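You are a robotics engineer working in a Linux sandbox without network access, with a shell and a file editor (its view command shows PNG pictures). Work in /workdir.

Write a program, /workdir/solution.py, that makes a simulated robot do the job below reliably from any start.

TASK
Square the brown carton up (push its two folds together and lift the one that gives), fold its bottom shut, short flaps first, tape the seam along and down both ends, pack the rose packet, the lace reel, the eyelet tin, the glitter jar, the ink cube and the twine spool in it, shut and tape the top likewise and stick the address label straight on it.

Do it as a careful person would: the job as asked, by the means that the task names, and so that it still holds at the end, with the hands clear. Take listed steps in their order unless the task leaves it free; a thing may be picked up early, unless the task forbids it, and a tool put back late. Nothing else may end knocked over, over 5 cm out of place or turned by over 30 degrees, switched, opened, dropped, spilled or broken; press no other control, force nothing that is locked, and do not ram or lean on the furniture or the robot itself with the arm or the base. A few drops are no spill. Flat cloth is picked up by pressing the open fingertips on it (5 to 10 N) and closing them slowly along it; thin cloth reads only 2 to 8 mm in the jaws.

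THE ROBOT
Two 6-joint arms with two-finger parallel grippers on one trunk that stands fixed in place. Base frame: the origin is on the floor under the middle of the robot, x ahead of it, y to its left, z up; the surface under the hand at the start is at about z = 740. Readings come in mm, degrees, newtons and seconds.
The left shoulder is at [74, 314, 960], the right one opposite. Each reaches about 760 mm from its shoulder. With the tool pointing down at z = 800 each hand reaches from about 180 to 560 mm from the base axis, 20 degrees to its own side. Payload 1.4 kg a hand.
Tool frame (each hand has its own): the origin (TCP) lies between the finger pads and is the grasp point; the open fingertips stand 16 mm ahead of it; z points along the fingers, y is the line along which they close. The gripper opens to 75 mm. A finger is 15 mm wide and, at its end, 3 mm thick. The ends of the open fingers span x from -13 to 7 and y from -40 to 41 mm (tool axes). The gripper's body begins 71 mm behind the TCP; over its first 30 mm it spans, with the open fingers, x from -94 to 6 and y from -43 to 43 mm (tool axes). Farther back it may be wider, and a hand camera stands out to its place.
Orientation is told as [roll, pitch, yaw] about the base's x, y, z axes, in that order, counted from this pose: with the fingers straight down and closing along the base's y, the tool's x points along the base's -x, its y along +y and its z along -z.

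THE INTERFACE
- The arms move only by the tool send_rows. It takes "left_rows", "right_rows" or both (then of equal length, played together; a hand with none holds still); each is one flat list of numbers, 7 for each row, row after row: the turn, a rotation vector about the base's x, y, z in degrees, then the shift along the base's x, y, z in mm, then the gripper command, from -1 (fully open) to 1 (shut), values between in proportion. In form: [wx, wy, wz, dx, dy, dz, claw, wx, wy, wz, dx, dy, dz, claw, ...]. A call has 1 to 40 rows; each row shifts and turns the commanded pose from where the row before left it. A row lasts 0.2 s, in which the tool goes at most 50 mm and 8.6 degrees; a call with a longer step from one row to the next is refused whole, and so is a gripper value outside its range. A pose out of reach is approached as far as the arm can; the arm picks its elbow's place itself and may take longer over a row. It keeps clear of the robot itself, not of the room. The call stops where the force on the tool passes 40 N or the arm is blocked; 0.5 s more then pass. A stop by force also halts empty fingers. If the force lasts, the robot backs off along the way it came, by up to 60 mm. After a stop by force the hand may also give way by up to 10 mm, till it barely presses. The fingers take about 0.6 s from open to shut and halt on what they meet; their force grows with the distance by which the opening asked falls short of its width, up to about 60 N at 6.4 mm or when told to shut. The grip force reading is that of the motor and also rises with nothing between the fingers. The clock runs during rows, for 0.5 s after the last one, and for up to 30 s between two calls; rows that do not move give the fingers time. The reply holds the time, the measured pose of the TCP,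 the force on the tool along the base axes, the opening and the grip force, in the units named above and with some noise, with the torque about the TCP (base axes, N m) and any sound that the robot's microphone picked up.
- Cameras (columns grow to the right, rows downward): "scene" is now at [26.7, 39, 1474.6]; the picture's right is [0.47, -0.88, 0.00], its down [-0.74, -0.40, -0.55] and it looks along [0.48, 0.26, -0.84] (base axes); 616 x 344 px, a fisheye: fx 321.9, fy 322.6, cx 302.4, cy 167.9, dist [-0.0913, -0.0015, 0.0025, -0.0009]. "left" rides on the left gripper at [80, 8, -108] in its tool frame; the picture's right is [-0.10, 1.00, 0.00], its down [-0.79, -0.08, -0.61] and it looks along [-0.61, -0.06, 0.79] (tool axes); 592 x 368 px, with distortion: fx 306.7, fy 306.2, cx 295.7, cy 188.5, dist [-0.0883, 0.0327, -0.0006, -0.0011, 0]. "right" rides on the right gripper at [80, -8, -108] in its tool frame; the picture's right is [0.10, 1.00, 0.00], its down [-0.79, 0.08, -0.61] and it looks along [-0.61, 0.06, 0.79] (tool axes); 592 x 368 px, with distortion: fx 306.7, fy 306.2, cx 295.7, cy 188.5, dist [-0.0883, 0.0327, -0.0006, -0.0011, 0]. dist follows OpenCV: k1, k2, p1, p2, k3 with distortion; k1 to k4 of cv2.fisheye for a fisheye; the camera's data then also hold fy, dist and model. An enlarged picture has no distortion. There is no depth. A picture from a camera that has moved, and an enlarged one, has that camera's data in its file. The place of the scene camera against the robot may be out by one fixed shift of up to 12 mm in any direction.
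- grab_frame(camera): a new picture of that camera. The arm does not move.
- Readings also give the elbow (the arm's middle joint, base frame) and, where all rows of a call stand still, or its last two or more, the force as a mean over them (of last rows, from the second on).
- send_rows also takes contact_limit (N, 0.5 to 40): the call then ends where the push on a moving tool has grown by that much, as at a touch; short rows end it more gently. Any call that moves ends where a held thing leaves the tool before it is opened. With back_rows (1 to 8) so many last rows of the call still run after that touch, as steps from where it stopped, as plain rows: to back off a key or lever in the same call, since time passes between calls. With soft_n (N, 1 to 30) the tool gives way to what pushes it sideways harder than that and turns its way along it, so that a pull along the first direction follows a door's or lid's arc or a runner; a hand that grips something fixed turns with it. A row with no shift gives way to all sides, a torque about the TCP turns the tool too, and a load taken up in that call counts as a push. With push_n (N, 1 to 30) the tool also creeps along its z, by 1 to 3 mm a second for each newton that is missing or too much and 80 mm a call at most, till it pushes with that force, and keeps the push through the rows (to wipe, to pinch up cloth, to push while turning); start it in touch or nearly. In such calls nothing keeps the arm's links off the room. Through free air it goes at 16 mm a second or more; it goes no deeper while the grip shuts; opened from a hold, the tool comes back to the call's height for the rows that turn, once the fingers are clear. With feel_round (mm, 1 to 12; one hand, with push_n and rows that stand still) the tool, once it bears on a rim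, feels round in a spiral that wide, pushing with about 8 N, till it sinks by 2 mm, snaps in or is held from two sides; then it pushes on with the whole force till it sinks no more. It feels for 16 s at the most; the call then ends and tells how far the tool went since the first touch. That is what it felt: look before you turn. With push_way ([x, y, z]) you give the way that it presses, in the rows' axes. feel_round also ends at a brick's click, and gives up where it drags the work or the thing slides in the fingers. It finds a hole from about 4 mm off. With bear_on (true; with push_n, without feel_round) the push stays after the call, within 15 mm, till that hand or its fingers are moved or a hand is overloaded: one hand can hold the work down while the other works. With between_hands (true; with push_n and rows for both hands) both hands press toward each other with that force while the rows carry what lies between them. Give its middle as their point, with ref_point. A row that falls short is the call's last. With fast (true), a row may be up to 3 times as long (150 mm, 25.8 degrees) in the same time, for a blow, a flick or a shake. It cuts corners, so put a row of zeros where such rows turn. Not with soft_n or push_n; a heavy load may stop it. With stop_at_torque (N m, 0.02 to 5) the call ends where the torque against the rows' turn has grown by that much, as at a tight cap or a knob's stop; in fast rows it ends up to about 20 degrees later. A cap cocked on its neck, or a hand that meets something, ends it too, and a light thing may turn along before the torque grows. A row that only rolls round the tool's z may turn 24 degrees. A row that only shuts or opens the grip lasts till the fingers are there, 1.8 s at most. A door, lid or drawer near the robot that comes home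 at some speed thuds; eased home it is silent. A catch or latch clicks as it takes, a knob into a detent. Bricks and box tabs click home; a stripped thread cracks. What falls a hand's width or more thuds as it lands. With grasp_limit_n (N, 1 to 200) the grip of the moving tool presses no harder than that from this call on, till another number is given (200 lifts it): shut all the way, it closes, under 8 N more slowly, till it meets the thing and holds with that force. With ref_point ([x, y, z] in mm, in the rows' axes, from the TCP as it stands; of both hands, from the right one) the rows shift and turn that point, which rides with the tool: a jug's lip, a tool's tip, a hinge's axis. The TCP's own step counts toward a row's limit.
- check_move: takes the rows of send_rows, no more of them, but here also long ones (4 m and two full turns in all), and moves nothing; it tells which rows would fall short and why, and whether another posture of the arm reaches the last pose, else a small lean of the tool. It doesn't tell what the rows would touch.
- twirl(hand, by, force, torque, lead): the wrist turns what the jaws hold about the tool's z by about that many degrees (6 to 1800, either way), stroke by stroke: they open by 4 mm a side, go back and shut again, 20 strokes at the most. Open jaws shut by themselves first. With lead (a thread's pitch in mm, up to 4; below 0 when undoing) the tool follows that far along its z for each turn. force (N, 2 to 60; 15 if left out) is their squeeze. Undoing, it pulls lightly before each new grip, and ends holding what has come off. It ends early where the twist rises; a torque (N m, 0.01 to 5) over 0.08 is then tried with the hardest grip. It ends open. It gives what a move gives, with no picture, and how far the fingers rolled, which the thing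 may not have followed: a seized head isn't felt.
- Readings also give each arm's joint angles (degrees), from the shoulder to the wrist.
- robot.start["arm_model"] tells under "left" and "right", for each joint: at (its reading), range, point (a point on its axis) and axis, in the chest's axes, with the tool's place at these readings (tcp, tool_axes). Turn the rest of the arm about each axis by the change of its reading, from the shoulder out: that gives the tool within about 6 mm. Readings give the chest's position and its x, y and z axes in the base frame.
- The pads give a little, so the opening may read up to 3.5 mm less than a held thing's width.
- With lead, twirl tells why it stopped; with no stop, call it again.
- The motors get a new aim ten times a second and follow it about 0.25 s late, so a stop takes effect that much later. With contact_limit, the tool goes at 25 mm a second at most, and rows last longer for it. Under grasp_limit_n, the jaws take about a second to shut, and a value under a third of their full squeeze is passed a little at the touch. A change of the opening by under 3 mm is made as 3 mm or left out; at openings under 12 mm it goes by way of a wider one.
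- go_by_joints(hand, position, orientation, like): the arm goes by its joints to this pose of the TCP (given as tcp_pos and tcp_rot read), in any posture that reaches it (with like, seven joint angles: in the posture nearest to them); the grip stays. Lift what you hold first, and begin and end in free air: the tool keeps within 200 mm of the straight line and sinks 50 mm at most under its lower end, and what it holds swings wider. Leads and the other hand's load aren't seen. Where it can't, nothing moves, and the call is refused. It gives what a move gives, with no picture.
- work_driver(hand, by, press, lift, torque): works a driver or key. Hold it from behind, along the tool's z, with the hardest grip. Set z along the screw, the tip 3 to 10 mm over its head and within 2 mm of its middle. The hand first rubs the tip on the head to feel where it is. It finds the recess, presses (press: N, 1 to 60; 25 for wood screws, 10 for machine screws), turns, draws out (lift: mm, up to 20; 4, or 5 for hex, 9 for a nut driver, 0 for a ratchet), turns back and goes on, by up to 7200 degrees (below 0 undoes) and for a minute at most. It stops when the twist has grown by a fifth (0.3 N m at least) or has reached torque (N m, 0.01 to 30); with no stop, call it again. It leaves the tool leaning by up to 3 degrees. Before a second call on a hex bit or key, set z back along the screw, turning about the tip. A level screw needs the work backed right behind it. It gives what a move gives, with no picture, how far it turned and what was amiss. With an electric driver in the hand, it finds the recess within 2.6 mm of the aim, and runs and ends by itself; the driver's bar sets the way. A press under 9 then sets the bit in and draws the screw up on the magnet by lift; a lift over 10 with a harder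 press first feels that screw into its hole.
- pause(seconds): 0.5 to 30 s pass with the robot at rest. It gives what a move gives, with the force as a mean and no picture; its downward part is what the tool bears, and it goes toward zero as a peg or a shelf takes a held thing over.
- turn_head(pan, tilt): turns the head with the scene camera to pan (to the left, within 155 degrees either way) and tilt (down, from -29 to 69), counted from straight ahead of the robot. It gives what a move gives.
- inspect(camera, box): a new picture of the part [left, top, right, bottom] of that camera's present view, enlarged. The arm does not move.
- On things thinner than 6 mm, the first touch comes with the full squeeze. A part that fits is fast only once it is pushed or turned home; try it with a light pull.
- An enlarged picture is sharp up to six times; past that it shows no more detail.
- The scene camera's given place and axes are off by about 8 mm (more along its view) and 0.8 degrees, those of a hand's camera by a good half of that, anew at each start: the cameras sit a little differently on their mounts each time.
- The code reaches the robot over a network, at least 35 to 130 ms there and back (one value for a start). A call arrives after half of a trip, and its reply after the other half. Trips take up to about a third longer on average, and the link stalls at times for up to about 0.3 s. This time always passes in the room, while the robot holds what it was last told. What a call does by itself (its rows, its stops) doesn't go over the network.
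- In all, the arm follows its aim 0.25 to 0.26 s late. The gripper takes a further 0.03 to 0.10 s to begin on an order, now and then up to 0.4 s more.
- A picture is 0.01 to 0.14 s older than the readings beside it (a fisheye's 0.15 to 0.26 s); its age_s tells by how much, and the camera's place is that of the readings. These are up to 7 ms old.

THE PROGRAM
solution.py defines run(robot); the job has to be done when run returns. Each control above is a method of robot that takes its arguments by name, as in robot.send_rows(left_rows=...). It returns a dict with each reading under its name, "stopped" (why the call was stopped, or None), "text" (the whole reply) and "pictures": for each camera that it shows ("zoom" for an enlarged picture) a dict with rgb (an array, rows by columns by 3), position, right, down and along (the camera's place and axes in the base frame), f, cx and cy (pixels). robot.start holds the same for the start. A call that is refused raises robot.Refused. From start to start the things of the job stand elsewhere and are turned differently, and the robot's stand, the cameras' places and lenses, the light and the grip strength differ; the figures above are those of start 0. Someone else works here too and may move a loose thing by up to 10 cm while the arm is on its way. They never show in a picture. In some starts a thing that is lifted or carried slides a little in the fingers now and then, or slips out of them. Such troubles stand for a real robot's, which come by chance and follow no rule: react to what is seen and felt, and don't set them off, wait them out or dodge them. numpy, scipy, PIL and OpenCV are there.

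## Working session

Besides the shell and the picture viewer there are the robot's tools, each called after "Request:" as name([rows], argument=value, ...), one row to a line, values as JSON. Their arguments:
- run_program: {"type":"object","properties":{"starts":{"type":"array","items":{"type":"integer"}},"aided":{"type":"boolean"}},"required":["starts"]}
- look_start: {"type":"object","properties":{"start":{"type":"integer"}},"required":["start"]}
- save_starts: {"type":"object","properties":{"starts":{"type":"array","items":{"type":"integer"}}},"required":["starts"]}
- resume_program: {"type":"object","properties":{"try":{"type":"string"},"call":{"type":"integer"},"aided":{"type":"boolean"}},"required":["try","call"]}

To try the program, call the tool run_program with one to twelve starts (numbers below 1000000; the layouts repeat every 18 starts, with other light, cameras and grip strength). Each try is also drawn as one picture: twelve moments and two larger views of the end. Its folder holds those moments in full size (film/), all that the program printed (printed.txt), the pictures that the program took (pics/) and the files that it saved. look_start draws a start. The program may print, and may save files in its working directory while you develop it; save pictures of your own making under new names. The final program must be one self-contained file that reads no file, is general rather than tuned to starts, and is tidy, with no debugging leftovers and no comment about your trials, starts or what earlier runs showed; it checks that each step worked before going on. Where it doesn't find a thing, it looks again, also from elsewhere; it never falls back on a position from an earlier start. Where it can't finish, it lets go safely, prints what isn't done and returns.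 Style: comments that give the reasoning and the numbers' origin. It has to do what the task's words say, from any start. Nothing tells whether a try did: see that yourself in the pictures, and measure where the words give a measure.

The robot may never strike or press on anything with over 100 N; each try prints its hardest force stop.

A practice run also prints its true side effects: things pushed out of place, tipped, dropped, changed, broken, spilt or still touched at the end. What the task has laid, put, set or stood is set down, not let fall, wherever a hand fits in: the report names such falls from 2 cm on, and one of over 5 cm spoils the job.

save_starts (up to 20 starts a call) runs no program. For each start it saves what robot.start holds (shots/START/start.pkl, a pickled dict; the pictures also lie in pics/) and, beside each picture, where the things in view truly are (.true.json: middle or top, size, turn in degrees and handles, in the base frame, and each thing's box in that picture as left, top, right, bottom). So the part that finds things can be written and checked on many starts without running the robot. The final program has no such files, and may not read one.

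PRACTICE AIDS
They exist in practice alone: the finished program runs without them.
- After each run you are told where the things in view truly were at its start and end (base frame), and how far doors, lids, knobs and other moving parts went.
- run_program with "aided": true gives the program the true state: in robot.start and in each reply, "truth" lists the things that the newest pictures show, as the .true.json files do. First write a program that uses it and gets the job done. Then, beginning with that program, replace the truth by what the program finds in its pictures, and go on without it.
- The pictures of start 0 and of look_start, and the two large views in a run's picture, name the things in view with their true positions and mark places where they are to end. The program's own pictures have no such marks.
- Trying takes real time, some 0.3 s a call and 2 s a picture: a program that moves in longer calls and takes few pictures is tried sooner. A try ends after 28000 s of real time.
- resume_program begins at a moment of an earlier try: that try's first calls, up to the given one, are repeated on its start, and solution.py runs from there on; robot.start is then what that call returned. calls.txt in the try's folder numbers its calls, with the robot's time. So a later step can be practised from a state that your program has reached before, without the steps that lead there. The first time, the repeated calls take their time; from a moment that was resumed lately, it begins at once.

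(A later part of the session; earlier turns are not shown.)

```bash
cd /workdir; cat src/10_flat.py src/15_job.py src/08_setup.py
```

```text
# ---------------------------------------------------------------- making room, squaring up

WORK_X = 395.0                        # nearer, the base plate is in the tape gun's way


class Squaring(Handling):
    """Brings the flat carton to where both hands work well, and squares it up there."""

    def choose_places(self):
        """As near and as far right as may be, for the things to be packed lie on the left."""
        for y in range(-30, 101, 10):
            # The left hand needs 25 mm of table in front of the carton, and room from the base
            # plate; the balls that stand for the hand reach some 20 mm too far that way.
            for x in np.arange(max(390, self.rig.terrain.near_edge + 162), 480, 3):
                place = Place(vec(x, y, 0), -90)
                if self.left.room(self.pin(place, -14, TABLE).pushing(-5 * EZ)) > -12:
                    break
            fold = np.array([self.fold(place, angle) + v * place.v for angle in (0, 15, 30) for v in range(-140, 141, 20)])
            aims = [self.under_fold(place, 0, -25, 36), self.under_fold(place, 16, 20, 52)]
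            if (min(block.distance(fold).min() for block in self.gun.blocks() + self.label.blocks()) > 15
                    and self.rig.terrain.distance(fold).min() > 5
                    and self.fits(self.right, aims, FULL_OPEN, ["carton"] + [item.name for item in self.items]) > 4):
                break
        self.flat_place = place
        self.work = vec(WORK_X, np.clip(y - 40, -45, 20), 0)

    def flat_footprint(self, place):
        return Block(place(WIDTH / 2, 0, TABLE), place.axes, ((LENGTH + WIDTH) / 2 + 12, FLAP + 62, 50))

    def keep_out(self):
        """Where the flat carton will slide, the left hand will stop it, and the carton will stand."""
        start, end = self.carton.place, self.flat_place
        way = [Place(start.centre + share * (end.centre - start.centre), start.yaw + share * (end.yaw - start.yaw))
               for share in np.linspace(0, 1, 5)]
        return [*map(self.flat_footprint, way), Block(end(-150, 30, TABLE), end.axes, (65, 65, 50)),
                Block(at_height(self.work, TABLE) - 400 * EY, np.eye(3), (400, 565, 50))]

    def in_the_way(self, blocks):
        return sorted((item for item in self.items
                       if min(block.distance(item.outline(item.place)).min() for block in blocks) < -4),
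                      key=lambda item: item.place.centre[1])

    def make_room(self):
        """Moves the things that are in the way; the far ones may have to wait for the carton's move."""
        self.choose_places()
        for _ in range(2):
            for item in self.in_the_way(self.keep_out()):
                self.move_aside(item, self.keep_out())
        left_over = self.in_the_way(self.keep_out()[1:5])
        if left_over:
            raise Trouble(f"the {left_over[0].name} cannot be got out of the carton's way")
        self.slide_flat_carton()
        for item in self.in_the_way(self.keep_out()):
            if not self.move_aside(item, self.keep_out()):
                raise Trouble(f"the {item.name} cannot be got out of the way")

    def see_flat_carton(self):
        """Locates the flat carton with the scene camera."""
        eyes = self.eyes
        self.rig.park()
        place = eyes.find_flat_carton()
        view = eyes.take(around=[place(u, v, TABLE) for u in (-150, 320) for v in (-165, 165)])
        values = np.zeros(3)
        for reach in (25, 10, 4):
            edges = eyes.flat_edges(view, place.moved(values), reach)
            if len(edges[0]) < 40:
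                raise Trouble("the flat carton's edges do not show")
            values = fit(lambda v: outline_misses(view, place.moved(v), edges), values, vec(30, 30, 6), reach / 3)
        self.note_carton(self.carton.but(place=place.moved(values)))
        return self.carton.place

    def slide_flat_carton(self):
        arm, goal = self.right, self.flat_place
        spots = [(WIDTH / 2 + 25, v, TABLE + 13) for v in (-70, 0)]
        for _ in range(6):
            place = self.see_flat_carton()
            beyond, aside, _ = place.centre - goal.centre
            if -5 < beyond < 14 and abs(aside) < 10 and place.off(goal)[1] < 4:
                return
            plan = self.plan_drag(arm, "carton", place, goal, spots, lambda yaw: FULL_OPEN)
            if plan is None:
                break
            self.rig.travel(arm, self.pressing(place, *plan[0]).back(70), FULL_OPEN)
            self.drag(arm, place, goal, plan[0], 8)
        raise Trouble("the flat carton could not be slid into place")

    def fold(self, place, angle):
        """The middle of the right fold, with the tube opened by an angle."""
        return place(LENGTH / 2 + (WIDTH + 2) * cos(angle), 0, TABLE + BOARD + WIDTH * sin(angle))

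    def at_other_fold(self, aim, place, angle, force):
        """An aim that pushes the right fold at the left one; any higher would only tip the tube."""
        fold = self.fold(place, angle)
        return aim.pushing(force * unit(place(-LENGTH / 2, 0, TABLE) - fold), fold - 15 * place.v)

    def under_fold(self, place, angle, depth, lean, force=0):
        """The right hand's lower finger, reaching `depth` past the right fold as that rises by `angle`."""
        axes = leaning(-place.u, lean, -place.v)
        point = self.fold(place, angle) - 15 * place.v + axes @ vec(0, -3, depth)
        point[2] = max(point[2], TABLE + 3)
        return self.at_other_fold(finger_aim(point, axes, -1), place, angle, force)

    def back_lean(self, angle):
        """The fold sticks to a finger's back as long as that faces the left fold to within 15 degrees."""
        return np.interp(angle, (8, 22, 48, 76, 101, 135), (24, 18, 9, 0, -9, -22))

    def behind_fold(self, place, angle, force=0, depth=19):
        """The shut right hand with the right fold on a finger's back, `depth` from the tip.

        The back slopes by 20 degrees, up to a ledge 77 mm from the tip.
        """
        axes = leaning(-place.u, self.back_lean(angle), -place.v)
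        tip = self.fold(place, angle) - 25 * place.v + axes @ vec(0, -min(2 + 0.37 * depth, 25), depth)
        return self.at_other_fold(Aim(tip, axes), place, angle, force)

    def at_left_fold(self, place, u, lean, z=TABLE + 6):
        return Aim(place(u, -10, z), leaning(place.u, lean, -place.v))

    def pin(self, place, depth, z):
        """The left hand's lower finger, `depth` in from the near edge of the left short flap."""
        return finger_aim(place(35, depth - SHORT_WALL / 2 - FLAP, z + 1), leaning(place.v, 36, -place.u), -1)

    def pin_lower_layer(self):
        """Sets a left fingertip on the lower long flap, which sticks out 3.5 mm from the short one above."""
        rig, arm, place = self.rig, self.left, self.carton.place
        rig.travel(arm, self.pin(place, -14, TABLE + 75), FULL_OPEN)
        rig.move(arm, self.pin(place, -14, TABLE + 5), step=15)
        table = TABLE + rig.bear(arm, self.pin(place, -14, TABLE), -5 * EZ)[2]
        for further in (0, 4, 8):
            # The tip goes into the gap between the layers, till it nudges the carton, and then down.
            rig.move(arm, arm.aim.slack(), self.pin(place, further - 9, table + 5.5), step=3)
            rig.settle(arm)
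            rig.move(arm, self.pin(place, further + 5, table + 5.5), self.pin(place, further + 7, table + BOARD), step=2)
            if rig.bear(arm, arm.aim.shifted(1.5 * place.v), -14 * EZ)[2] > -1.7:
                return
        rig.lift_off(arm, 70 * EZ)
        raise Trouble("the finger does not get on the carton's lower layer")

    def prime(self):
        """Pushing the folds together only jams a tube that lies dead flat, so the right fold is
        first lifted a little while the lower layer is pinned.  The creases keep a third of that."""
        rig, left, right = self.rig, self.left, self.right
        place = self.carton.place
        beside = self.under_fold(place, 0, 0, 36).shifted(10 * place.u)
        rig.travel(right, beside.shifted(70 * EZ), FULL_OPEN)
        rig.move(right, beside.shifted(3 * EZ), step=15)
        beside = beside.shifted(rig.bear(right, beside.shifted(-2 * EZ), -4 * EZ)[2] * EZ)
        rig.move(right, beside.shifted(2 * EZ), step=3)
        self.pin_lower_layer()
        self.mark("pinned")
        rig.move(right, beside.shifted(-6 * place.u))
        rig.settle(right)
        lifting = [self.under_fold(place, *at).pushing(2 * (EZ - place.u)) for at in ((6, 14, 36), (14, 20, 40), (16, 22, 52))]
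        rig.move(right, beside.shifted(-19 * place.u), *lifting, step=4)
        rig.wait(3)
        self.mark("primed")
        rig.follow({left: [left.aim.slack().shifted(shift) for shift in (4 * EZ, 14 * EZ - 10 * place.v)],
                    right: [right.aim.slack()]}, step=3)
        rig.shift(left, 70 * EZ - 6 * place.v, step=25)
        self.note_carton(self.carton.but(corner=15))

    def stop_left_fold(self):
        """The left hand's shut fingers stand on the table against the left fold."""
        rig, arm, place = self.rig, self.left, self.carton.place
        rig.travel(arm, self.at_left_fold(place, -138, 25, TABLE + 100), 0)
        rig.move(arm, self.at_left_fold(place, -138, 25, TABLE + 5), step=12)
        rig.settle(arm)
        rig.move(arm, self.at_left_fold(place, -124, 25, TABLE + 5).pushing(place.u), step=4)
        rig.bear(arm, self.at_left_fold(place, -124, 25, TABLE + 1), -10 * EZ)
        self.mark("stop")

    def squeeze(self, aim):
        """Takes the right hand to an aim while the left one braces; tells how far short it stays."""
        stop, u = self.left.aim, self.carton.place.u
        braced = stop.slack().pushing(0.7 * norm(aim.force) * u - 10 * EZ)
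        self.rig.follow({self.right: [aim], self.left: [braced]}, step=5, rest=1)
        self.mark("push")
        return self.right.lag @ u

    def push_ajar(self):
        """The first push is the hardest, and the fold would slide up a bare finger.  So it is taken
        into the corner between finger and palm.  Still flat, the tube stops the hand 15 mm short."""
        rig, place = self.rig, self.carton.place
        scoop = [self.under_fold(place, *at) for at in ((4, 8, 36), (12, 20, 42), (22, 45, 55), (32, 60, 54))]
        rig.move(self.right, *scoop[2:], step=6)
        if all(self.squeeze(self.under_fold(place, 37, 84, 51, force)) > 3 for force in (5, 10, 16, 24)):
            raise Trouble("the carton does not open")
        # The jaws take no wider angle.  Held there for a while, the tube comes to rest at 8 degrees.
        rig.wait(8)
        self.squeeze(scoop[3])
        rig.move(self.right, *scoop[2::-1], scoop[0].shifted(25 * place.u + 5 * EZ), step=5)
        self.right.jaws = 0
        rig.move(self.right, self.behind_fold(place, 8).shifted(25 * place.u + 20 * EZ), step=6)
        self.note_carton(self.carton.but(corner=8))

    def push_square(self):
        """The shut right hand carries the right fold up its arc.  Returns the place as that hand felt it."""
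        felt, corner = self.carton.place, self.carton.corner
        self.rig.move(self.right, self.behind_fold(felt, corner).shifted(12 * felt.u), step=6)
        for _ in range(2):
            felt = Place(felt(self.squeeze(self.behind_fold(felt, corner, 5)), 0, 0), felt.yaw)
        for angle in (14, 22, 34, 48, 62, 76):
            # A hand that meets nothing swings 20 mm past its aim.
            if angle > corner and self.squeeze(self.behind_fold(felt, angle, 7)) < -15 and corner < 15:
                raise Trouble("the carton's fold slipped off the finger")
        return felt

    def over_bend(self, felt):
        """Let go at 90 degrees, the tube falls back to 30.  Bent to its limit of 135, it keeps 90."""
        rig, left, right, start = self.rig, self.left, self.right, self.carton.place
        slide = max((self.flat_place(83, 0, 0) - start.centre) @ start.u, 0)

        def slid(place, angle):
            return Place(place(slide * max(cos(angle) / cos(119), 0), 0, 0), place.yaw)

        def pressing(angle, force):
            place = slid(felt, 119)
            aim = self.behind_fold(place, angle, force / 5, depth=74 + 18 * sin(self.back_lean(angle)))
            return aim.pushing(-force * EZ, self.fold(place, angle))

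        # The left hand slides the lower wall along, while the right one holds the upper wall back.
        for angle, lean in ((84, 30), (92, 37), (101, 45), (110, 52), (119, 58)):
            sliding = self.at_left_fold(slid(start, angle), -124 + 12 * cos(angle), lean, TABLE + 12)
            rig.follow({right: [self.behind_fold(slid(felt, angle), angle, 5, depth=(angle - 40) / 2)],
                        left: [sliding.pushing(4 * start.u)]}, step=6)
        self.mark("bent")
        # The ledge comes down on the upper wall; from then on the table's grip holds the lower one.
        rig.move(right, self.behind_fold(slid(felt, 119), 119, 5, depth=62), pressing(123, 8), step=5)
        place = slid(start, 119)
        rig.move(left, left.aim.slack().shifted(-30 * place.u + 4 * EZ), step=6)
        rig.move(left, self.at_left_fold(place, -236, 58, TABLE + 70), self.at_left_fold(place, -336, 30, TABLE + 180), step=25)
        self.mark("alone")
        rig.move(right, pressing(129, 9), pressing(135, 10), step=5)
        rig.wait(12)
        self.mark("held")
        rig.move(right, *[pressing(angle, 0) for angle in (130, 118, 106)], pressing(100, 0).shifted(12 * EZ), step=6)
        rig.shift(right, 35 * EZ + 25 * place.u, step=6)
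        self.mark("freed")
        rig.move(right, Aim(right.aim.tip + 90 * EZ + 40 * place.u, leaning(place.v, 20)), step=25)
        self.note_carton(self.carton.but(place=place, corner=93))

    def square_up(self):
        """Opens the lying tube to a right angle, from flat or from wherever a failed go has left it."""
        if self.carton.corner < 7:
            self.slide_flat_carton()
            self.prime()
            self.stop_left_fold()
            self.push_ajar()
        else:
            self.stop_left_fold()
            place = self.carton.place
            self.rig.travel(self.right, self.behind_fold(place, self.carton.corner).shifted(25 * place.u + 40 * EZ), 0)
        self.over_bend(self.push_square())
        corner = self.see_carton(["corner"]).corner
        if not 82 < corner < 102:
            raise Trouble(f"the carton's corner rests at {corner:.0f} degrees")

    def see_carton(self, loose=(), guesses=None, park=True):
        """Locates the carton with the scene camera, near its last place and then farther off.

        `loose` names the angles that are in doubt; after a mishap it may look like any of `guesses`.
        """
        guesses = guesses or [self.carton]
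        if park:
            self.rig.park()
        corners = np.array([plate.centre + plate.axes @ (plate.half * (a, b, 0)) for guess in guesses
                            for plate in guess.plates() for a in (-1, 1) for b in (-1, 1)])
        for reach, twist in ((25, 10), (115, 30), (170, 90)):
            margin = (reach + 15 + twist / 2) * (EX + EY)
            view = self.eyes.take(around=np.r_[corners + margin, corners - margin])
            share, carton = max((self.eyes.fit_carton(view, guess, loose, reach, twist) for guess in guesses),
                                key=lambda pair: pair[0])
            if share > (0.6 if reach > 25 else 0.75):           # of its outline that shows where it should
                self.note_carton(carton)
                moved = min(guess.place.off(carton.place)[0] for guess in guesses)
                return self.see_carton(loose, park=False) if reach > 25 and moved > 10 else carton
        raise Trouble("the carton does not look as it should")

    def mark(self, word):
        pass


# -------------------------------------------------------------------------------- the job

class Job(Labelling):
    """Puts the steps in order.  Each begins with a look, so it can be tried again."""

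    def shut_and_tape(self, centre, lift):
        for deepest in (158, 163, 166):
            self.attempt(self.bring, 90, self.carton.place.centre, lift)
            self.attempt(self.fold_shorts, deepest)
            self.attempt(self.bring, 180, centre, lift)
            if self.attempt(self.tape_shut, centre):
                return
        raise Trouble("the long flaps jam on the short ones")

    def steps(self):
        attempt = self.attempt
        return [("finding the things", lambda: (attempt(self.calibrate), attempt(self.survey))),
                ("making room", lambda: attempt(self.make_room)),
                ("squaring the carton up", lambda: attempt(self.erect, tries=4)),
                ("shutting and taping the bottom", lambda: self.shut_and_tape(self.work, 16)),
                ("turning the carton over", lambda: attempt(self.turn_over)),
                *[(f"packing the {name}", functools.partial(attempt, self.pack, item))
                  for name in PLACES for item in self.items if item.name == name],
                # Filled, it is slid, not lifted; farther left, the gun gets down its lower near end.
                ("shutting and taping the top", lambda: self.shut_and_tape(vec(WORK_X + 12, 28, 0), 2)),
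                ("putting the tape gun back", lambda: attempt(self.return_gun)),
                ("sticking the label on", lambda: attempt(self.stick_label))]


def run(robot):
    job = Job(robot)
    steps = job.steps()
    try:
        while steps:
            steps[0][1]()
            steps.pop(0)
        job.rig.park()
        print("The carton is packed, taped and labelled.")
    except (Trouble, robot.Refused) as trouble:
        print(f"Giving up: {trouble}.  Not done: {', '.join(name for name, _ in steps)}.")


# ---------------------------------------------------------------------------- getting ready

class Setup:
    """What the robot knows of the table, and how it comes to know it."""

    def __init__(self, robot):
        self.rig = Rig(robot)
        self.eyes = Eyes(self.rig)
        self.left, self.right = self.rig.arms
        *self.items, self.gun, self.label = things_of_the_job()
        self.carton = None

    def attempt(self, step, *args, tries=3):
        """Does a step; if it fails, gets the hands clear and tries again."""
        for left in reversed(range(tries)):
            try:
                return step(*args)
            except (Trouble, self.rig.robot.Refused) as trouble:
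                print(f"At {self.rig.reply['clock']:.0f} s: {trouble}.")
                self.withdraw()
                if not left:
                    raise

    def withdraw(self):
        """Lets go of any flap, backs both hands off, puts back what they carry, and parks them."""
        rig = self.rig
        for arm in rig.arms[::-1]:                              # the left hand tends to be the one that holds
            if arm.put_back and arm.width < 15:                 # it has fallen out
                arm.release()
            if 1.5 < arm.width < 6:
                rig.grip(arm, 35)
            rig.back_off(arm)
        for arm in rig.arms * 2:                                # one may have to wait for the other
            with contextlib.suppress(Trouble):
                if arm.put_back:
                    arm.put_back()
                rig.park(arm)

    def note(self, thing, place):
        """Remembers where a thing lies, or with None that it has left the table."""
        thing.place = place
        self.rig.obstacles[thing.name] = thing.blocks() if place else []

    def note_carton(self, carton):
        self.carton = carton
        self.rig.obstacles["carton"] = carton.plates()

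    def calibrate(self):
        """Both hands look at the flat carton from many postures; that shows their errors."""
        rig, eyes = self.rig, self.eyes
        rig.park()
        rig.read(rig.robot.turn_head(**HEAD))
        eyes.latest.clear()
        rig.obstacles["back"] = [Block(vec(900, 0, 900), np.eye(3), (340, 900, 300))]
        place = eyes.find_flat_carton()
        halves = [[place(u + a, b, TABLE) for a in (-135, 135) for b in (-165, 165)] for u in (-15, 185)]
        views = [eyes.take(around=half) for half in halves]
        outline, normals = flat_outline()
        beside = place.centre + ((outline + 25 * normals) * (1, 1, 0) + TABLE * EZ) @ place.axes.T
        for arm in rig.arms:
            for joints in eyes.viewpoints(arm, place, 15):
                try:
                    rig.travel(arm, Aim(*arm.chain(joints)[:2]), FULL_OPEN)
                except Trouble:
                    continue                                    # one view less does no harm
                views.append(eyes.take(arm))
            rig.park(arm)
            eyes.learn_table([view for view in views if view.arm is arm], beside)
        if place.off(eyes.find_flat_carton())[0] > 8:
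            raise Trouble("the carton was moved while the cameras looked at it")
        self.views = views
        self.note_carton(Carton(eyes.calibrate(views, place), lying=True, corner=2))
        for arm in rig.arms:
            rig.forget_aim(arm, told=arm.told)

    def survey(self):
        """Finds everything on the table."""
        rig, eyes = self.rig, self.eyes
        rig.park()
        view = self.view = eyes.survey()
        known = self.carton.plates()
        searches = [(self.gun, vec(390, -500, 0), (220, 260), (-45, 55)), (self.label, vec(650, -280, 0), (190, 240), None)]
        for thing, centre, reach, yaws in searches + [(item, vec(470, 70, 0), (290, 420), None) for item in self.items]:
            self.note(thing, eyes.find(view, thing, centre, reach, yaws, taken=known))
            if thing.place is None:
                raise Trouble(f"the {thing.name} is not to be seen")
            if thing is not self.label:
                known += thing.blocks()
        rig.terrain = Terrain(eyes, view, known)
        # The instruction card leans back from 485 mm behind the table's near edge.
        rig.obstacles["back"] = [Block(vec(rig.terrain.near_edge + 700, 0, 880), np.eye(3), (200, 900, 140))]
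        feeder = self.feeder()
        rig.obstacles["feeder"] = [Block(feeder(25, 0, TABLE + 36), feeder.axes, (61, 63, 36))]

    def feeder(self):
        """The label's place, with u pointing into its feeder."""
        return Place(self.label.place.centre, wrap(self.label.place.yaw, 180))
```

```bash
cd /workdir; cat src/11_fold.py src/12_tape.py
```

```text
# ------------------------------------------------------------- standing up, folding flaps

PINCH = 20                            # N on the board


class Folding(Squaring):
    """Stands the carton up, turns it and folds its upper flaps.

    A hand can only push a flap sideways, for the far flap is out of reach from behind.  So the
    short flaps are folded with the carton crosswise, and the long ones after a quarter turn.
    """

    def pinch(self, aim, depth):
        """Takes a flap with the left hand."""
        rig, arm = self.rig, self.left
        rig.travel(arm, aim.back(depth), 48)
        rig.move(arm, aim.back(depth / 2))
        rig.settle(arm, within=1.5)
        rig.move(arm, aim)
        if not 1.5 < rig.grip(arm, 0, PINCH) < 6:
            self.unpinch(-depth * aim.axes[:, 2])
            raise Trouble("the fingers missed the carton's flap")

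    def unpinch(self, retreat):
        self.rig.grip(self.left, 45)
        self.rig.shift(self.left, retreat)

    def stand_up(self):
        """Lifts the lying tube by its upper bottom flap and sets it on end, bottom up."""
        place, corner = self.carton.place, self.carton.corner
        middle = place(WIDTH / 2 * cos(corner), 0, TABLE + BOARD + WIDTH / 2)
        tip = place(20 + WIDTH * cos(corner), -110, TABLE + WIDTH * sin(corner) + 1.5 * BOARD)
        flat = tool_axes(place.v * cos(50) + place.u * sin(50), -place.u)      # in the flap's plane

        def carrying(tipped, share, lift):
            rotation = turn(EZ, share * (-90 - place.yaw)) @ turn(-place.u, tipped)
            height = TABLE + (LONG_WALL / 2 + FLAP) * sin(tipped) + (WIDTH / 2 + BOARD) * cos(tipped) + lift
            centre = at_height(middle + share * (self.work - middle), height)
            return Aim(centre + rotation @ (tip - middle), rotation @ flat).pushing(1.1 * EZ, centre)

        # The hand cannot lie level here, so it bends the flap up till the tube follows.
        self.pinch(Aim(tip, turn(-place.u, 18) @ flat), 52)
        self.mark("pinched")
        stages = ((14, 0, 6), (25, 0.3, 15), (45, 0.7, 22), (65, 1, 22), (85, 1, 20), (90, 1, 15))
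        self.rig.move(self.left, *[carrying(*stage) for stage in stages], step=12)
        self.rig.move(self.left, carrying(90, 1, 1).slack(), step=4)
        self.unpinch(42 * EZ + 50 * EY)
        self.note_carton(Carton(Place(self.work, -90), corner=corner))
        self.see_carton(["corner"])

    def erect(self):
        if self.carton.corner > 7:                              # not the first go
            place = self.carton.place if self.carton.lying else self.flat_place
            self.see_carton(["corner"], [Carton(Place(self.work, -90))]
                            + [Carton(place, lying=True, corner=corner) for corner in (3, 20, 40, 65, 90)])
        if self.carton.lying and self.carton.corner < 82:
            self.square_up()
        if self.carton.lying:
            self.stand_up()

    def on_flap(self, outward, hinge, radius, angle, lean, camera_side, force, away=0):
        """A shut hand on a flap that is folded in by `angle`, `radius` from its hinge."""
        along, normal = EZ * cos(angle) - outward * sin(angle), outward * cos(angle) + EZ * sin(angle)
        tip = hinge + radius * along + (4 + away) * normal
        return Aim(tip, leaning(-outward, lean, camera_side)).pushing(-force * normal)

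    def on_shorts(self, angles, away=0):
        carton, paths = self.carton, {}
        for arm in self.rig.arms:
            outward = carton.place.u * arm.side * np.sign(carton.place.u[1])
            hinge = carton.place(0, 0, carton.middle + SHORT_WALL / 2) + outward * (LENGTH + BOARD) / 2
            # The hand rights itself to stay off the rim, but leans enough to clear the other hand.
            paths[arm] = [self.on_flap(outward, hinge, 62, angle, np.interp(angle, (0, 90, 130, 150, 170), (55, 35, 30, 22, 12)),
                                       outward, 0 if away else np.interp(angle, (0, 60), (0, 3.5)),
                                       away + np.interp(angle, (100, 140), (0, 3))) for angle in angles]
        return paths

    def fold_shorts(self, deepest):
        """A crease keeps about 0.6 of the angle it was held at, so the flaps go far into the box."""
        rig = self.rig
        self.see_carton()
        for arm, (aim,) in self.on_shorts([0], 40).items():
            rig.travel(arm, aim, 0)
        rig.follow(self.on_shorts([0, 15, 30, 45, 60, 75, 90, 105, 120, 135, 147, deepest]), step=7)
        rig.wait(10)
        self.mark("shorts")
        rig.follow(self.on_shorts([147, 135, 120, 105, 90]), step=10)
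        rig.follow(self.on_shorts([80, 60], 25), step=12)
        self.note_carton(self.carton.but(short=(92, 92)))

    def bring(self, yaw, centre, lift):
        """Takes the standing carton to a place, crosswise (yaw 90) or lengthwise (180).

        It is held by the long flap that is on the far side in the one, on the left in the other.
        """
        end = Place(centre, yaw)

        def holding(share, up):
            place = Place(start.centre + share * (end.centre - start.centre), start.yaw + share * (end.yaw - start.yaw))
            return Aim(place(20, -(WIDTH + BOARD) / 2, self.carton.rim + FLAP - 24 + up), leaning(-place.u, 50))

        for _ in range(3):
            seen = self.see_carton().place
            start = Place(seen.centre, 135 + wrap(seen.yaw - 135, 180))
            distance, twist = start.off(end)
            if distance < 14 and twist < 6:
                return
            self.pinch(holding(0, 0), 75)
            self.rig.move(self.left, *[holding(share, lift) for share in np.linspace(0, 1, 7)], step=12)
            self.rig.move(self.left, holding(1, 0), step=4)
            self.unpinch(42 * EZ + 50 * end.u)
            self.note_carton(self.carton.but(place=Place(end.centre, seen.yaw + end.yaw - start.yaw)))
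        raise Trouble("the carton does not stay where it is put")

    def seam(self):
        """The carton's place with u pointing away from the robot."""
        return Place(self.carton.place.centre, wrap(self.carton.place.yaw, 180))

    def on_longs(self, arms, angles, away=0):
        place, paths = self.seam(), {}
        for arm in arms:
            outward = place.v * arm.side
            hinge = place(0, arm.side * (WIDTH + BOARD) / 2, self.carton.rim)
            paths[arm] = [self.on_flap(outward, hinge, 55, angle, np.interp(angle, (0, 90), (55, 40)), -place.u,
                                       0 if away else np.interp(angle, (0, 60, 80, 90), (0, 4, 6, 10)), away) for angle in angles]
        return paths

    def fold_longs(self, *arms, start=0):
        """Takes the long flaps on these hands' sides down, and keeps them down."""
        for arm, (aim,) in self.on_longs(arms, [start], 40).items():
            self.rig.travel(arm, aim, 0)
        self.rig.follow(self.on_longs(arms, [angle for angle in (0, 15, 30, 45, 60, 70, 80, 90) if angle >= start]), step=6, rest=2)
        self.mark("longs")

    def see_longs(self):
        """How far the long flap on each hand's side is folded: not yet, sprung back, or taped."""
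        carton = self.carton.but(place=self.seam())
        pairs = [*itertools.product((0, 52), repeat=2), (90, 90)]
        return dict(zip((self.right, self.left), self.see_carton(["long"], [carton.but(long=pair) for pair in pairs]).long))

    def crease_longs(self):
        """Folds both long flaps and lets them spring back, for only a look tells whether they went
        down: one that jams on a short flap just pushes the carton aside."""
        self.fold_longs(*self.rig.arms)
        self.rig.wait(3)
        self.rig.follow(self.on_longs(self.rig.arms, [75, 60, 45]))
        self.rig.follow(self.on_longs(self.rig.arms, [40], 35))

    def astride(self, across, above, force=0):
        """The left hand with one open finger on each long flap, near the robot's end of the seam."""
        return self.pressing(self.seam(), (-77, across + 5, self.carton.top - 2 + above), -35, 35).pushing(-force * EZ)

    def hold_shut(self, folded):
        """Ends with the left hand holding both long flaps down.  The one that is folded farther goes
        first; it keeps the short flaps out of the other's way."""
        rig, left, right = self.rig, self.left, self.right
        for arm in sorted(rig.arms, key=lambda arm: -folded[arm]):
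            self.fold_longs(arm, start=45 if folded[arm] > 30 else 0)
        rig.move(left, *self.on_longs([left], [75, 60])[left], *self.on_longs([left], [50], 35)[left], step=10)
        left.jaws = FULL_OPEN
        rig.move(left, self.astride(8, 80), step=20)
        rig.move(left, self.astride(8, 35), self.astride(0, 1), self.astride(0, 0, 14), step=5, rest=1)
        self.mark("astride")
        if norm(left.lag) > 11:                                 # 4 to 7 mm on shut flaps
            raise Trouble("the long flaps do not go down")
        self.note_carton(self.carton.but(long=(90, 90)))
        rig.move(right, right.aim.slack().shifted(25 * EZ - 10 * self.seam().v), step=6)
        rig.shift(right, 40 * EZ - 120 * self.seam().v, step=25)

    def slide_to(self, centre):
        """Puts the carton lengthwise again once its long flaps are folded and offer no hold."""
        place, goal = self.seam(), Place(centre, 0)
        distance, twist = place.off(goal)
        if distance > 25 or twist > 9:
            hold = (0, 5, self.carton.top), -35, 35
            self.rig.travel(self.left, self.pressing(place, *hold).shifted(85 * EZ), FULL_OPEN)
            self.drag(self.left, place, goal, hold, 12)
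            self.note_carton(self.carton.but(place=goal))
            self.see_longs()


# --------------------------------------------------------------------------------- taping

# In the gun's frame (u from the handle to the roller, v to the blade's side, z up as it lies).
ROLLER, ROLLER_RADIUS = vec(234, -33, 0), 12.5
GUN_MIDDLE, GUN_WEIGHT = vec(125, 10, -5), 4.8
GUN_BALLS = vec((-45, 0, 0, 18), (0, 0, 0, 18), (55, 30, 0, 30), (127, 28, 0, 56), (185, -15, 0, 38), (228, -22, 0, 36))
HANDLE_HEIGHT = TABLE + 29


class GunGrip:
    """How the right hand holds the gun's handle: `along` it, and leaning toward the roller."""

    def __init__(self, along, lean, camera_side):
        self.camera_side = camera_side
        self.axes = tool_axes(vec(sin(lean), 0, -cos(lean)), camera_side * EX)
        self.tip = along * EX + TIP_AHEAD * self.axes[:, 2]

    def at(self, origin, axes, borne=1):
        aim = Aim(origin + axes @ self.tip, axes @ self.axes)
        return aim.pushing(borne * GUN_WEIGHT * EZ, origin + axes @ GUN_MIDDLE)

    def lying(self, place, lift=0, borne=0):
        return self.at(place(0, 0, HANDLE_HEIGHT + lift), place.axes, borne)

    def rolling(self, roller, axes, force=ZERO):
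        return self.at(roller - axes @ ROLLER, axes).pushing(force, roller)

    def gun_in(self, pose):
        """The gun's origin and axes, given the hand's pose."""
        axes = pose.axes @ self.axes.T
        return pose.tip - axes @ self.tip, axes

    def cargo(self):
        return np.c_[(GUN_BALLS[:, :3] - self.tip) @ self.axes, GUN_BALLS[:, 3]]


# Taping needs the camera toward the roller, and for that the gun has to lie turned to the left.
# As it lies at first it takes another grip, more upright the nearer it is to the base plate.
TAPING_GRIP = GunGrip(40, 22, 1)
CARRYING_GRIPS = [GunGrip(30, lean, -1) for lean in (25, 12, 0, -10, 35)]


class Taping(Folding):
    """Handles the tape gun.  It is drawn toward the robot, nose down."""

    gun_home = gun_rest = None        # where it belongs, and where it waits between the seams
    passes = 0                        # over the seam in hand

    def gun_ease(self, grip, place):
        return self.fits(self.right, [grip.lying(place), grip.lying(place, 90), grip.lying(place, 45, 1)], 56, [self.gun.name])

    def carrying_grip(self, *places):
        return max(CARRYING_GRIPS, key=lambda grip: min(12, *(self.gun_ease(grip, place) for place in places)))

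    def choose_gun_rest(self, carrying):
        """A free place beside the work where both grips reach the gun."""
        terrain, rated = self.rig.terrain, []
        for x, y, yaw in grid(np.arange(250, 400, 15), np.arange(-500, -360, 15), (55, 65, 75)).reshape(-1, 3):
            place = Place(vec(x, y, 0), yaw)
            centres = place(0, 0, TABLE + 10) + GUN_BALLS[:, :3] @ place.axes.T
            room = min((terrain.distance(centres) - GUN_BALLS[:, 3]).min(),
                       (norm((centres - self.work)[:, :2]) - GUN_BALLS[:, 3]).min() - 150,     # the turning carton
                       terrain.read(terrain.to_edge, centres[3:]).min() - 25)
            if room > 3:
                rated.append((min(room, 15, *(self.gun_ease(grip, place) for grip in (carrying, TAPING_GRIP)))
                              - norm(place.centre - vec(300, -410, 0)) / 50 - abs(yaw - 65) / 10, place))
        rating, place = max(rated, key=lambda pair: pair[0], default=(-9, None))
        if rating < -2:
            raise Trouble("there is no room to lay the tape gun ready")
        return place

    def take_gun(self, grip):
        rig, arm, gun = self.rig, self.right, self.gun
        # The fingers hide the gun from the hand's camera unless the hand stands off to that side.
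        for _ in range(3):
            rig.travel(arm, grip.lying(gun.place, 135).shifted(70 * grip.camera_side * gun.place.u + 20 * gun.place.v), FULL_OPEN)
            self.look("over")
            if self.still_there(arm, gun):
                break
        if self.gun_ease(grip, gun.place) < -3:
            raise Trouble("the tape gun has been moved out of this grip's reach")
        arm.jaws = 56
        rig.move(arm, grip.lying(gun.place, 80), grip.lying(gun.place, 40), step=20)
        rig.settle(arm, within=1)
        rig.move(arm, grip.lying(gun.place))
        rig.settle(arm, within=1.5)
        if not 18 < rig.grip(arm, 0) < 26:
            rig.grip(arm, 56)
            raise Trouble("the fingers missed the tape gun's handle")
        rig.move(arm, grip.lying(gun.place, 3, 1), grip.lying(gun.place, 60, 1), step=8, rest=1)
        arm.take(grip.cargo(), functools.partial(self.lay_gun, grip, gun.place))
        rig.obstacles[gun.name] = []

    def lay_gun(self, grip, place):
        rig, arm = self.rig, self.right
        rig.travel(arm, grip.lying(place, 60, 1))
        rig.move(arm, grip.lying(place, 12, 1))
        rig.settle(arm, within=1.5)
        rig.move(arm, grip.lying(place, 0, 1), grip.lying(place), step=3)
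        rig.grip(arm, 56)
        arm.release()
        rig.move(arm, grip.lying(place, 90), step=20)
        self.note(self.gun, place)

    def lay_gun_ready(self):
        self.look_for(self.gun)
        if self.gun_home and self.gun.place.off(self.gun_rest)[0] < 25 and self.gun_ease(TAPING_GRIP, self.gun.place) > 2:
            return
        grip = self.carrying_grip(self.gun.place)
        self.gun_rest = self.choose_gun_rest(grip)
        self.take_gun(grip)
        self.gun_home = self.gun_home or self.gun.place
        self.lay_gun(grip, self.gun_rest)
        self.look_for(self.gun)

    def return_gun(self):
        self.look_for(self.gun)
        grip = self.carrying_grip(self.gun.place, self.gun_home)
        self.take_gun(grip)
        self.lay_gun(grip, self.gun_home)
        self.look_for(self.gun)
        distance, twist = self.gun.place.off(self.gun_home)
        if distance > 25 or twist > 10:
            raise Trouble("the tape gun is not back in its place")

    def tape_shut(self, centre):
        """Folds the long flaps and tapes them; False if both jam on the short ones."""
        rig, grip = self.rig, TAPING_GRIP
        self.lay_gun_ready()
        folded = self.see_longs()
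        if max(folded.values()) < 30:
            self.crease_longs()
            folded = self.see_longs()
        if max(folded.values()) < 30:
            return False
        if min(folded.values()) > 30:
            self.slide_to(centre)
        self.hold_shut(folded)
        self.take_gun(grip)
        rips, self.passes = rig.heard("rip"), self.passes + 1
        self.tape_seam(grip)
        self.lay_gun(grip, self.gun_rest)
        self.see_carton()
        # New tape rips off its roll audibly every 20 mm: 12 times along the seam, 3 down each end.
        if self.taped_share() < 0.9 or (self.passes == 1 and rig.heard("rip") - rips < 18):
            raise Trouble("the tape did not take hold all the way")
        self.passes = 0
        return True

    def taped_share(self):
        """On how much of the upper seam the scene camera sees tape, which is yellower than the flaps."""
        place = self.seam()
        points = place.centre + grid(np.arange(-108, 109, 9), (-8, 8, -60, 60), [self.carton.top])[:, :, 0] @ place.axes.T
        view = self.eyes.take(around=[place(u, v, self.carton.top) for u in (-140, 140) for v in (-110, 110)])
        yellow = self.eyes.hues(view, sample(view.rgb, view.pixels(points)))[..., 1]
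        return np.mean(yellow[:, :2].min(1) - np.median(yellow[:, 2:]) > 0.17)

    def look(self, word):
        pass

    def beside_tape(self, above, force=0):
        """The shut left hand on the left long flap, clear of the gun."""
        place = self.seam()
        return Aim(place(-40, 60, self.carton.top + 3 + above), leaning(-place.v, 46, -place.u)).pushing(-force * EZ)

    def tape_seam(self, grip):
        rig, left, right, place = self.rig, self.left, self.right, self.seam()
        wall, top = LENGTH / 2 + BOARD + ROLLER_RADIUS, ROLLER_RADIUS
        rolling = 9 if self.passes == 1 else 12     # N on the roller; tape takes hold from about 6 N
        drift = np.zeros((2, 3))      # a shift and a turn that keep the roller on its track

        def roll(u, z, slope, force=(0, 0), step=4):
            roller, push = place(u, 0, self.carton.top + z), force[0] * place.u + force[1] * EZ
            axes = spin(drift[1]) @ place.axes @ turn(EY, slope) @ turn(EX, 90)
            rig.follow({right: [grip.rolling(roller + drift[0], axes, push)],
                        left: [hold.pushing(-0.7 * force[0] * place.u)]}, step=step)
            origin, axes = grip.gun_in(right.pose)
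            missing = roller - origin - axes @ ROLLER
            if right.width < 15:
                raise Trouble("the tape gun slipped out of the fingers")
            if norm(missing) > 25:                              # it keeps within 10 mm
                raise Trouble("the tape gun's roller does not find the carton where it should be")
            drift[0] = np.clip(drift[0] + 0.5 * (missing - push * (missing @ push) / (push @ push + 1e-9)), -12, 12)
            drift[1] = np.clip(drift[1] + 0.5 * np.degrees(np.cross(axes[:, 2], -place.v)), -5, 5)
            self.rolled(grip, u, z, slope, force, drift.ravel())

        hold = left.aim.pushing(-6 * EZ)
        rig.travel(right, grip.rolling(place(120, -130, self.carton.top + 40), place.axes @ turn(EY, 66) @ turn(EX, 90)))
        for u, z, slope in ((135, 36, 70), (160, 10, 73), (152, -54, 75)):
            roll(u, z, slope, step=15)
        roll(wall, -54, 75, (-3, 0))
        for z in (-54, -46, -36, -26, -14):
            roll(wall, z, 75, (-rolling, 0))
        # The end walls jut out under the flaps, and a roller that cuts a corner gets caught there.
        roll(wall, -12, 75, (-1, 0))
        roll(wall + 3, 18, 73, step=6)
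        roll(106, 20, 72, step=6)
        roll(106, top, 72, (0, -4))
        for u in (104, 90, 76, 62):
            roll(u, top, 72, (0, -rolling))
        self.mark("half")
        # The tape holds the flaps now, and the left hand makes way.
        rig.lift_off(left, 20 * EZ + 12 * place.v)
        left.jaws = 0
        rig.move(left, left.aim.shifted(50 * place.v), self.beside_tape(20), self.beside_tape(6), step=10)
        rig.bear(left, self.beside_tape(0), -20 * EZ)
        hold = left.aim
        for u in np.linspace(48, -108, 12):
            roll(u, top, np.interp(u, (-108, 60), (40, 72)), (0, -rolling), 5)
        roll(-112, top, 40, (0, -1))
        roll(-wall - 4, 14, 40, step=6)
        roll(-wall - 10, -18, 40, step=6)
        roll(-wall, -17, 40, (3, 0))
        for z in (-14, -22, -32, -42, -52):
            roll(-wall, z, 42, (rolling, 0))
        self.mark("near")
        # Raising the handle brings the blade down on the tape.
        for slope in (48, 54, 60):
            roll(-wall, -52, slope, (5, 0))
        for u, z in ((-150, -50), (-165, -20), (-165, 40)):
            roll(u, z, 62, step=8)
        rig.lift_off(left, 60 * EZ + 40 * place.v)
        self.mark("taped")

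    def rolled(self, *a):
        pass
```

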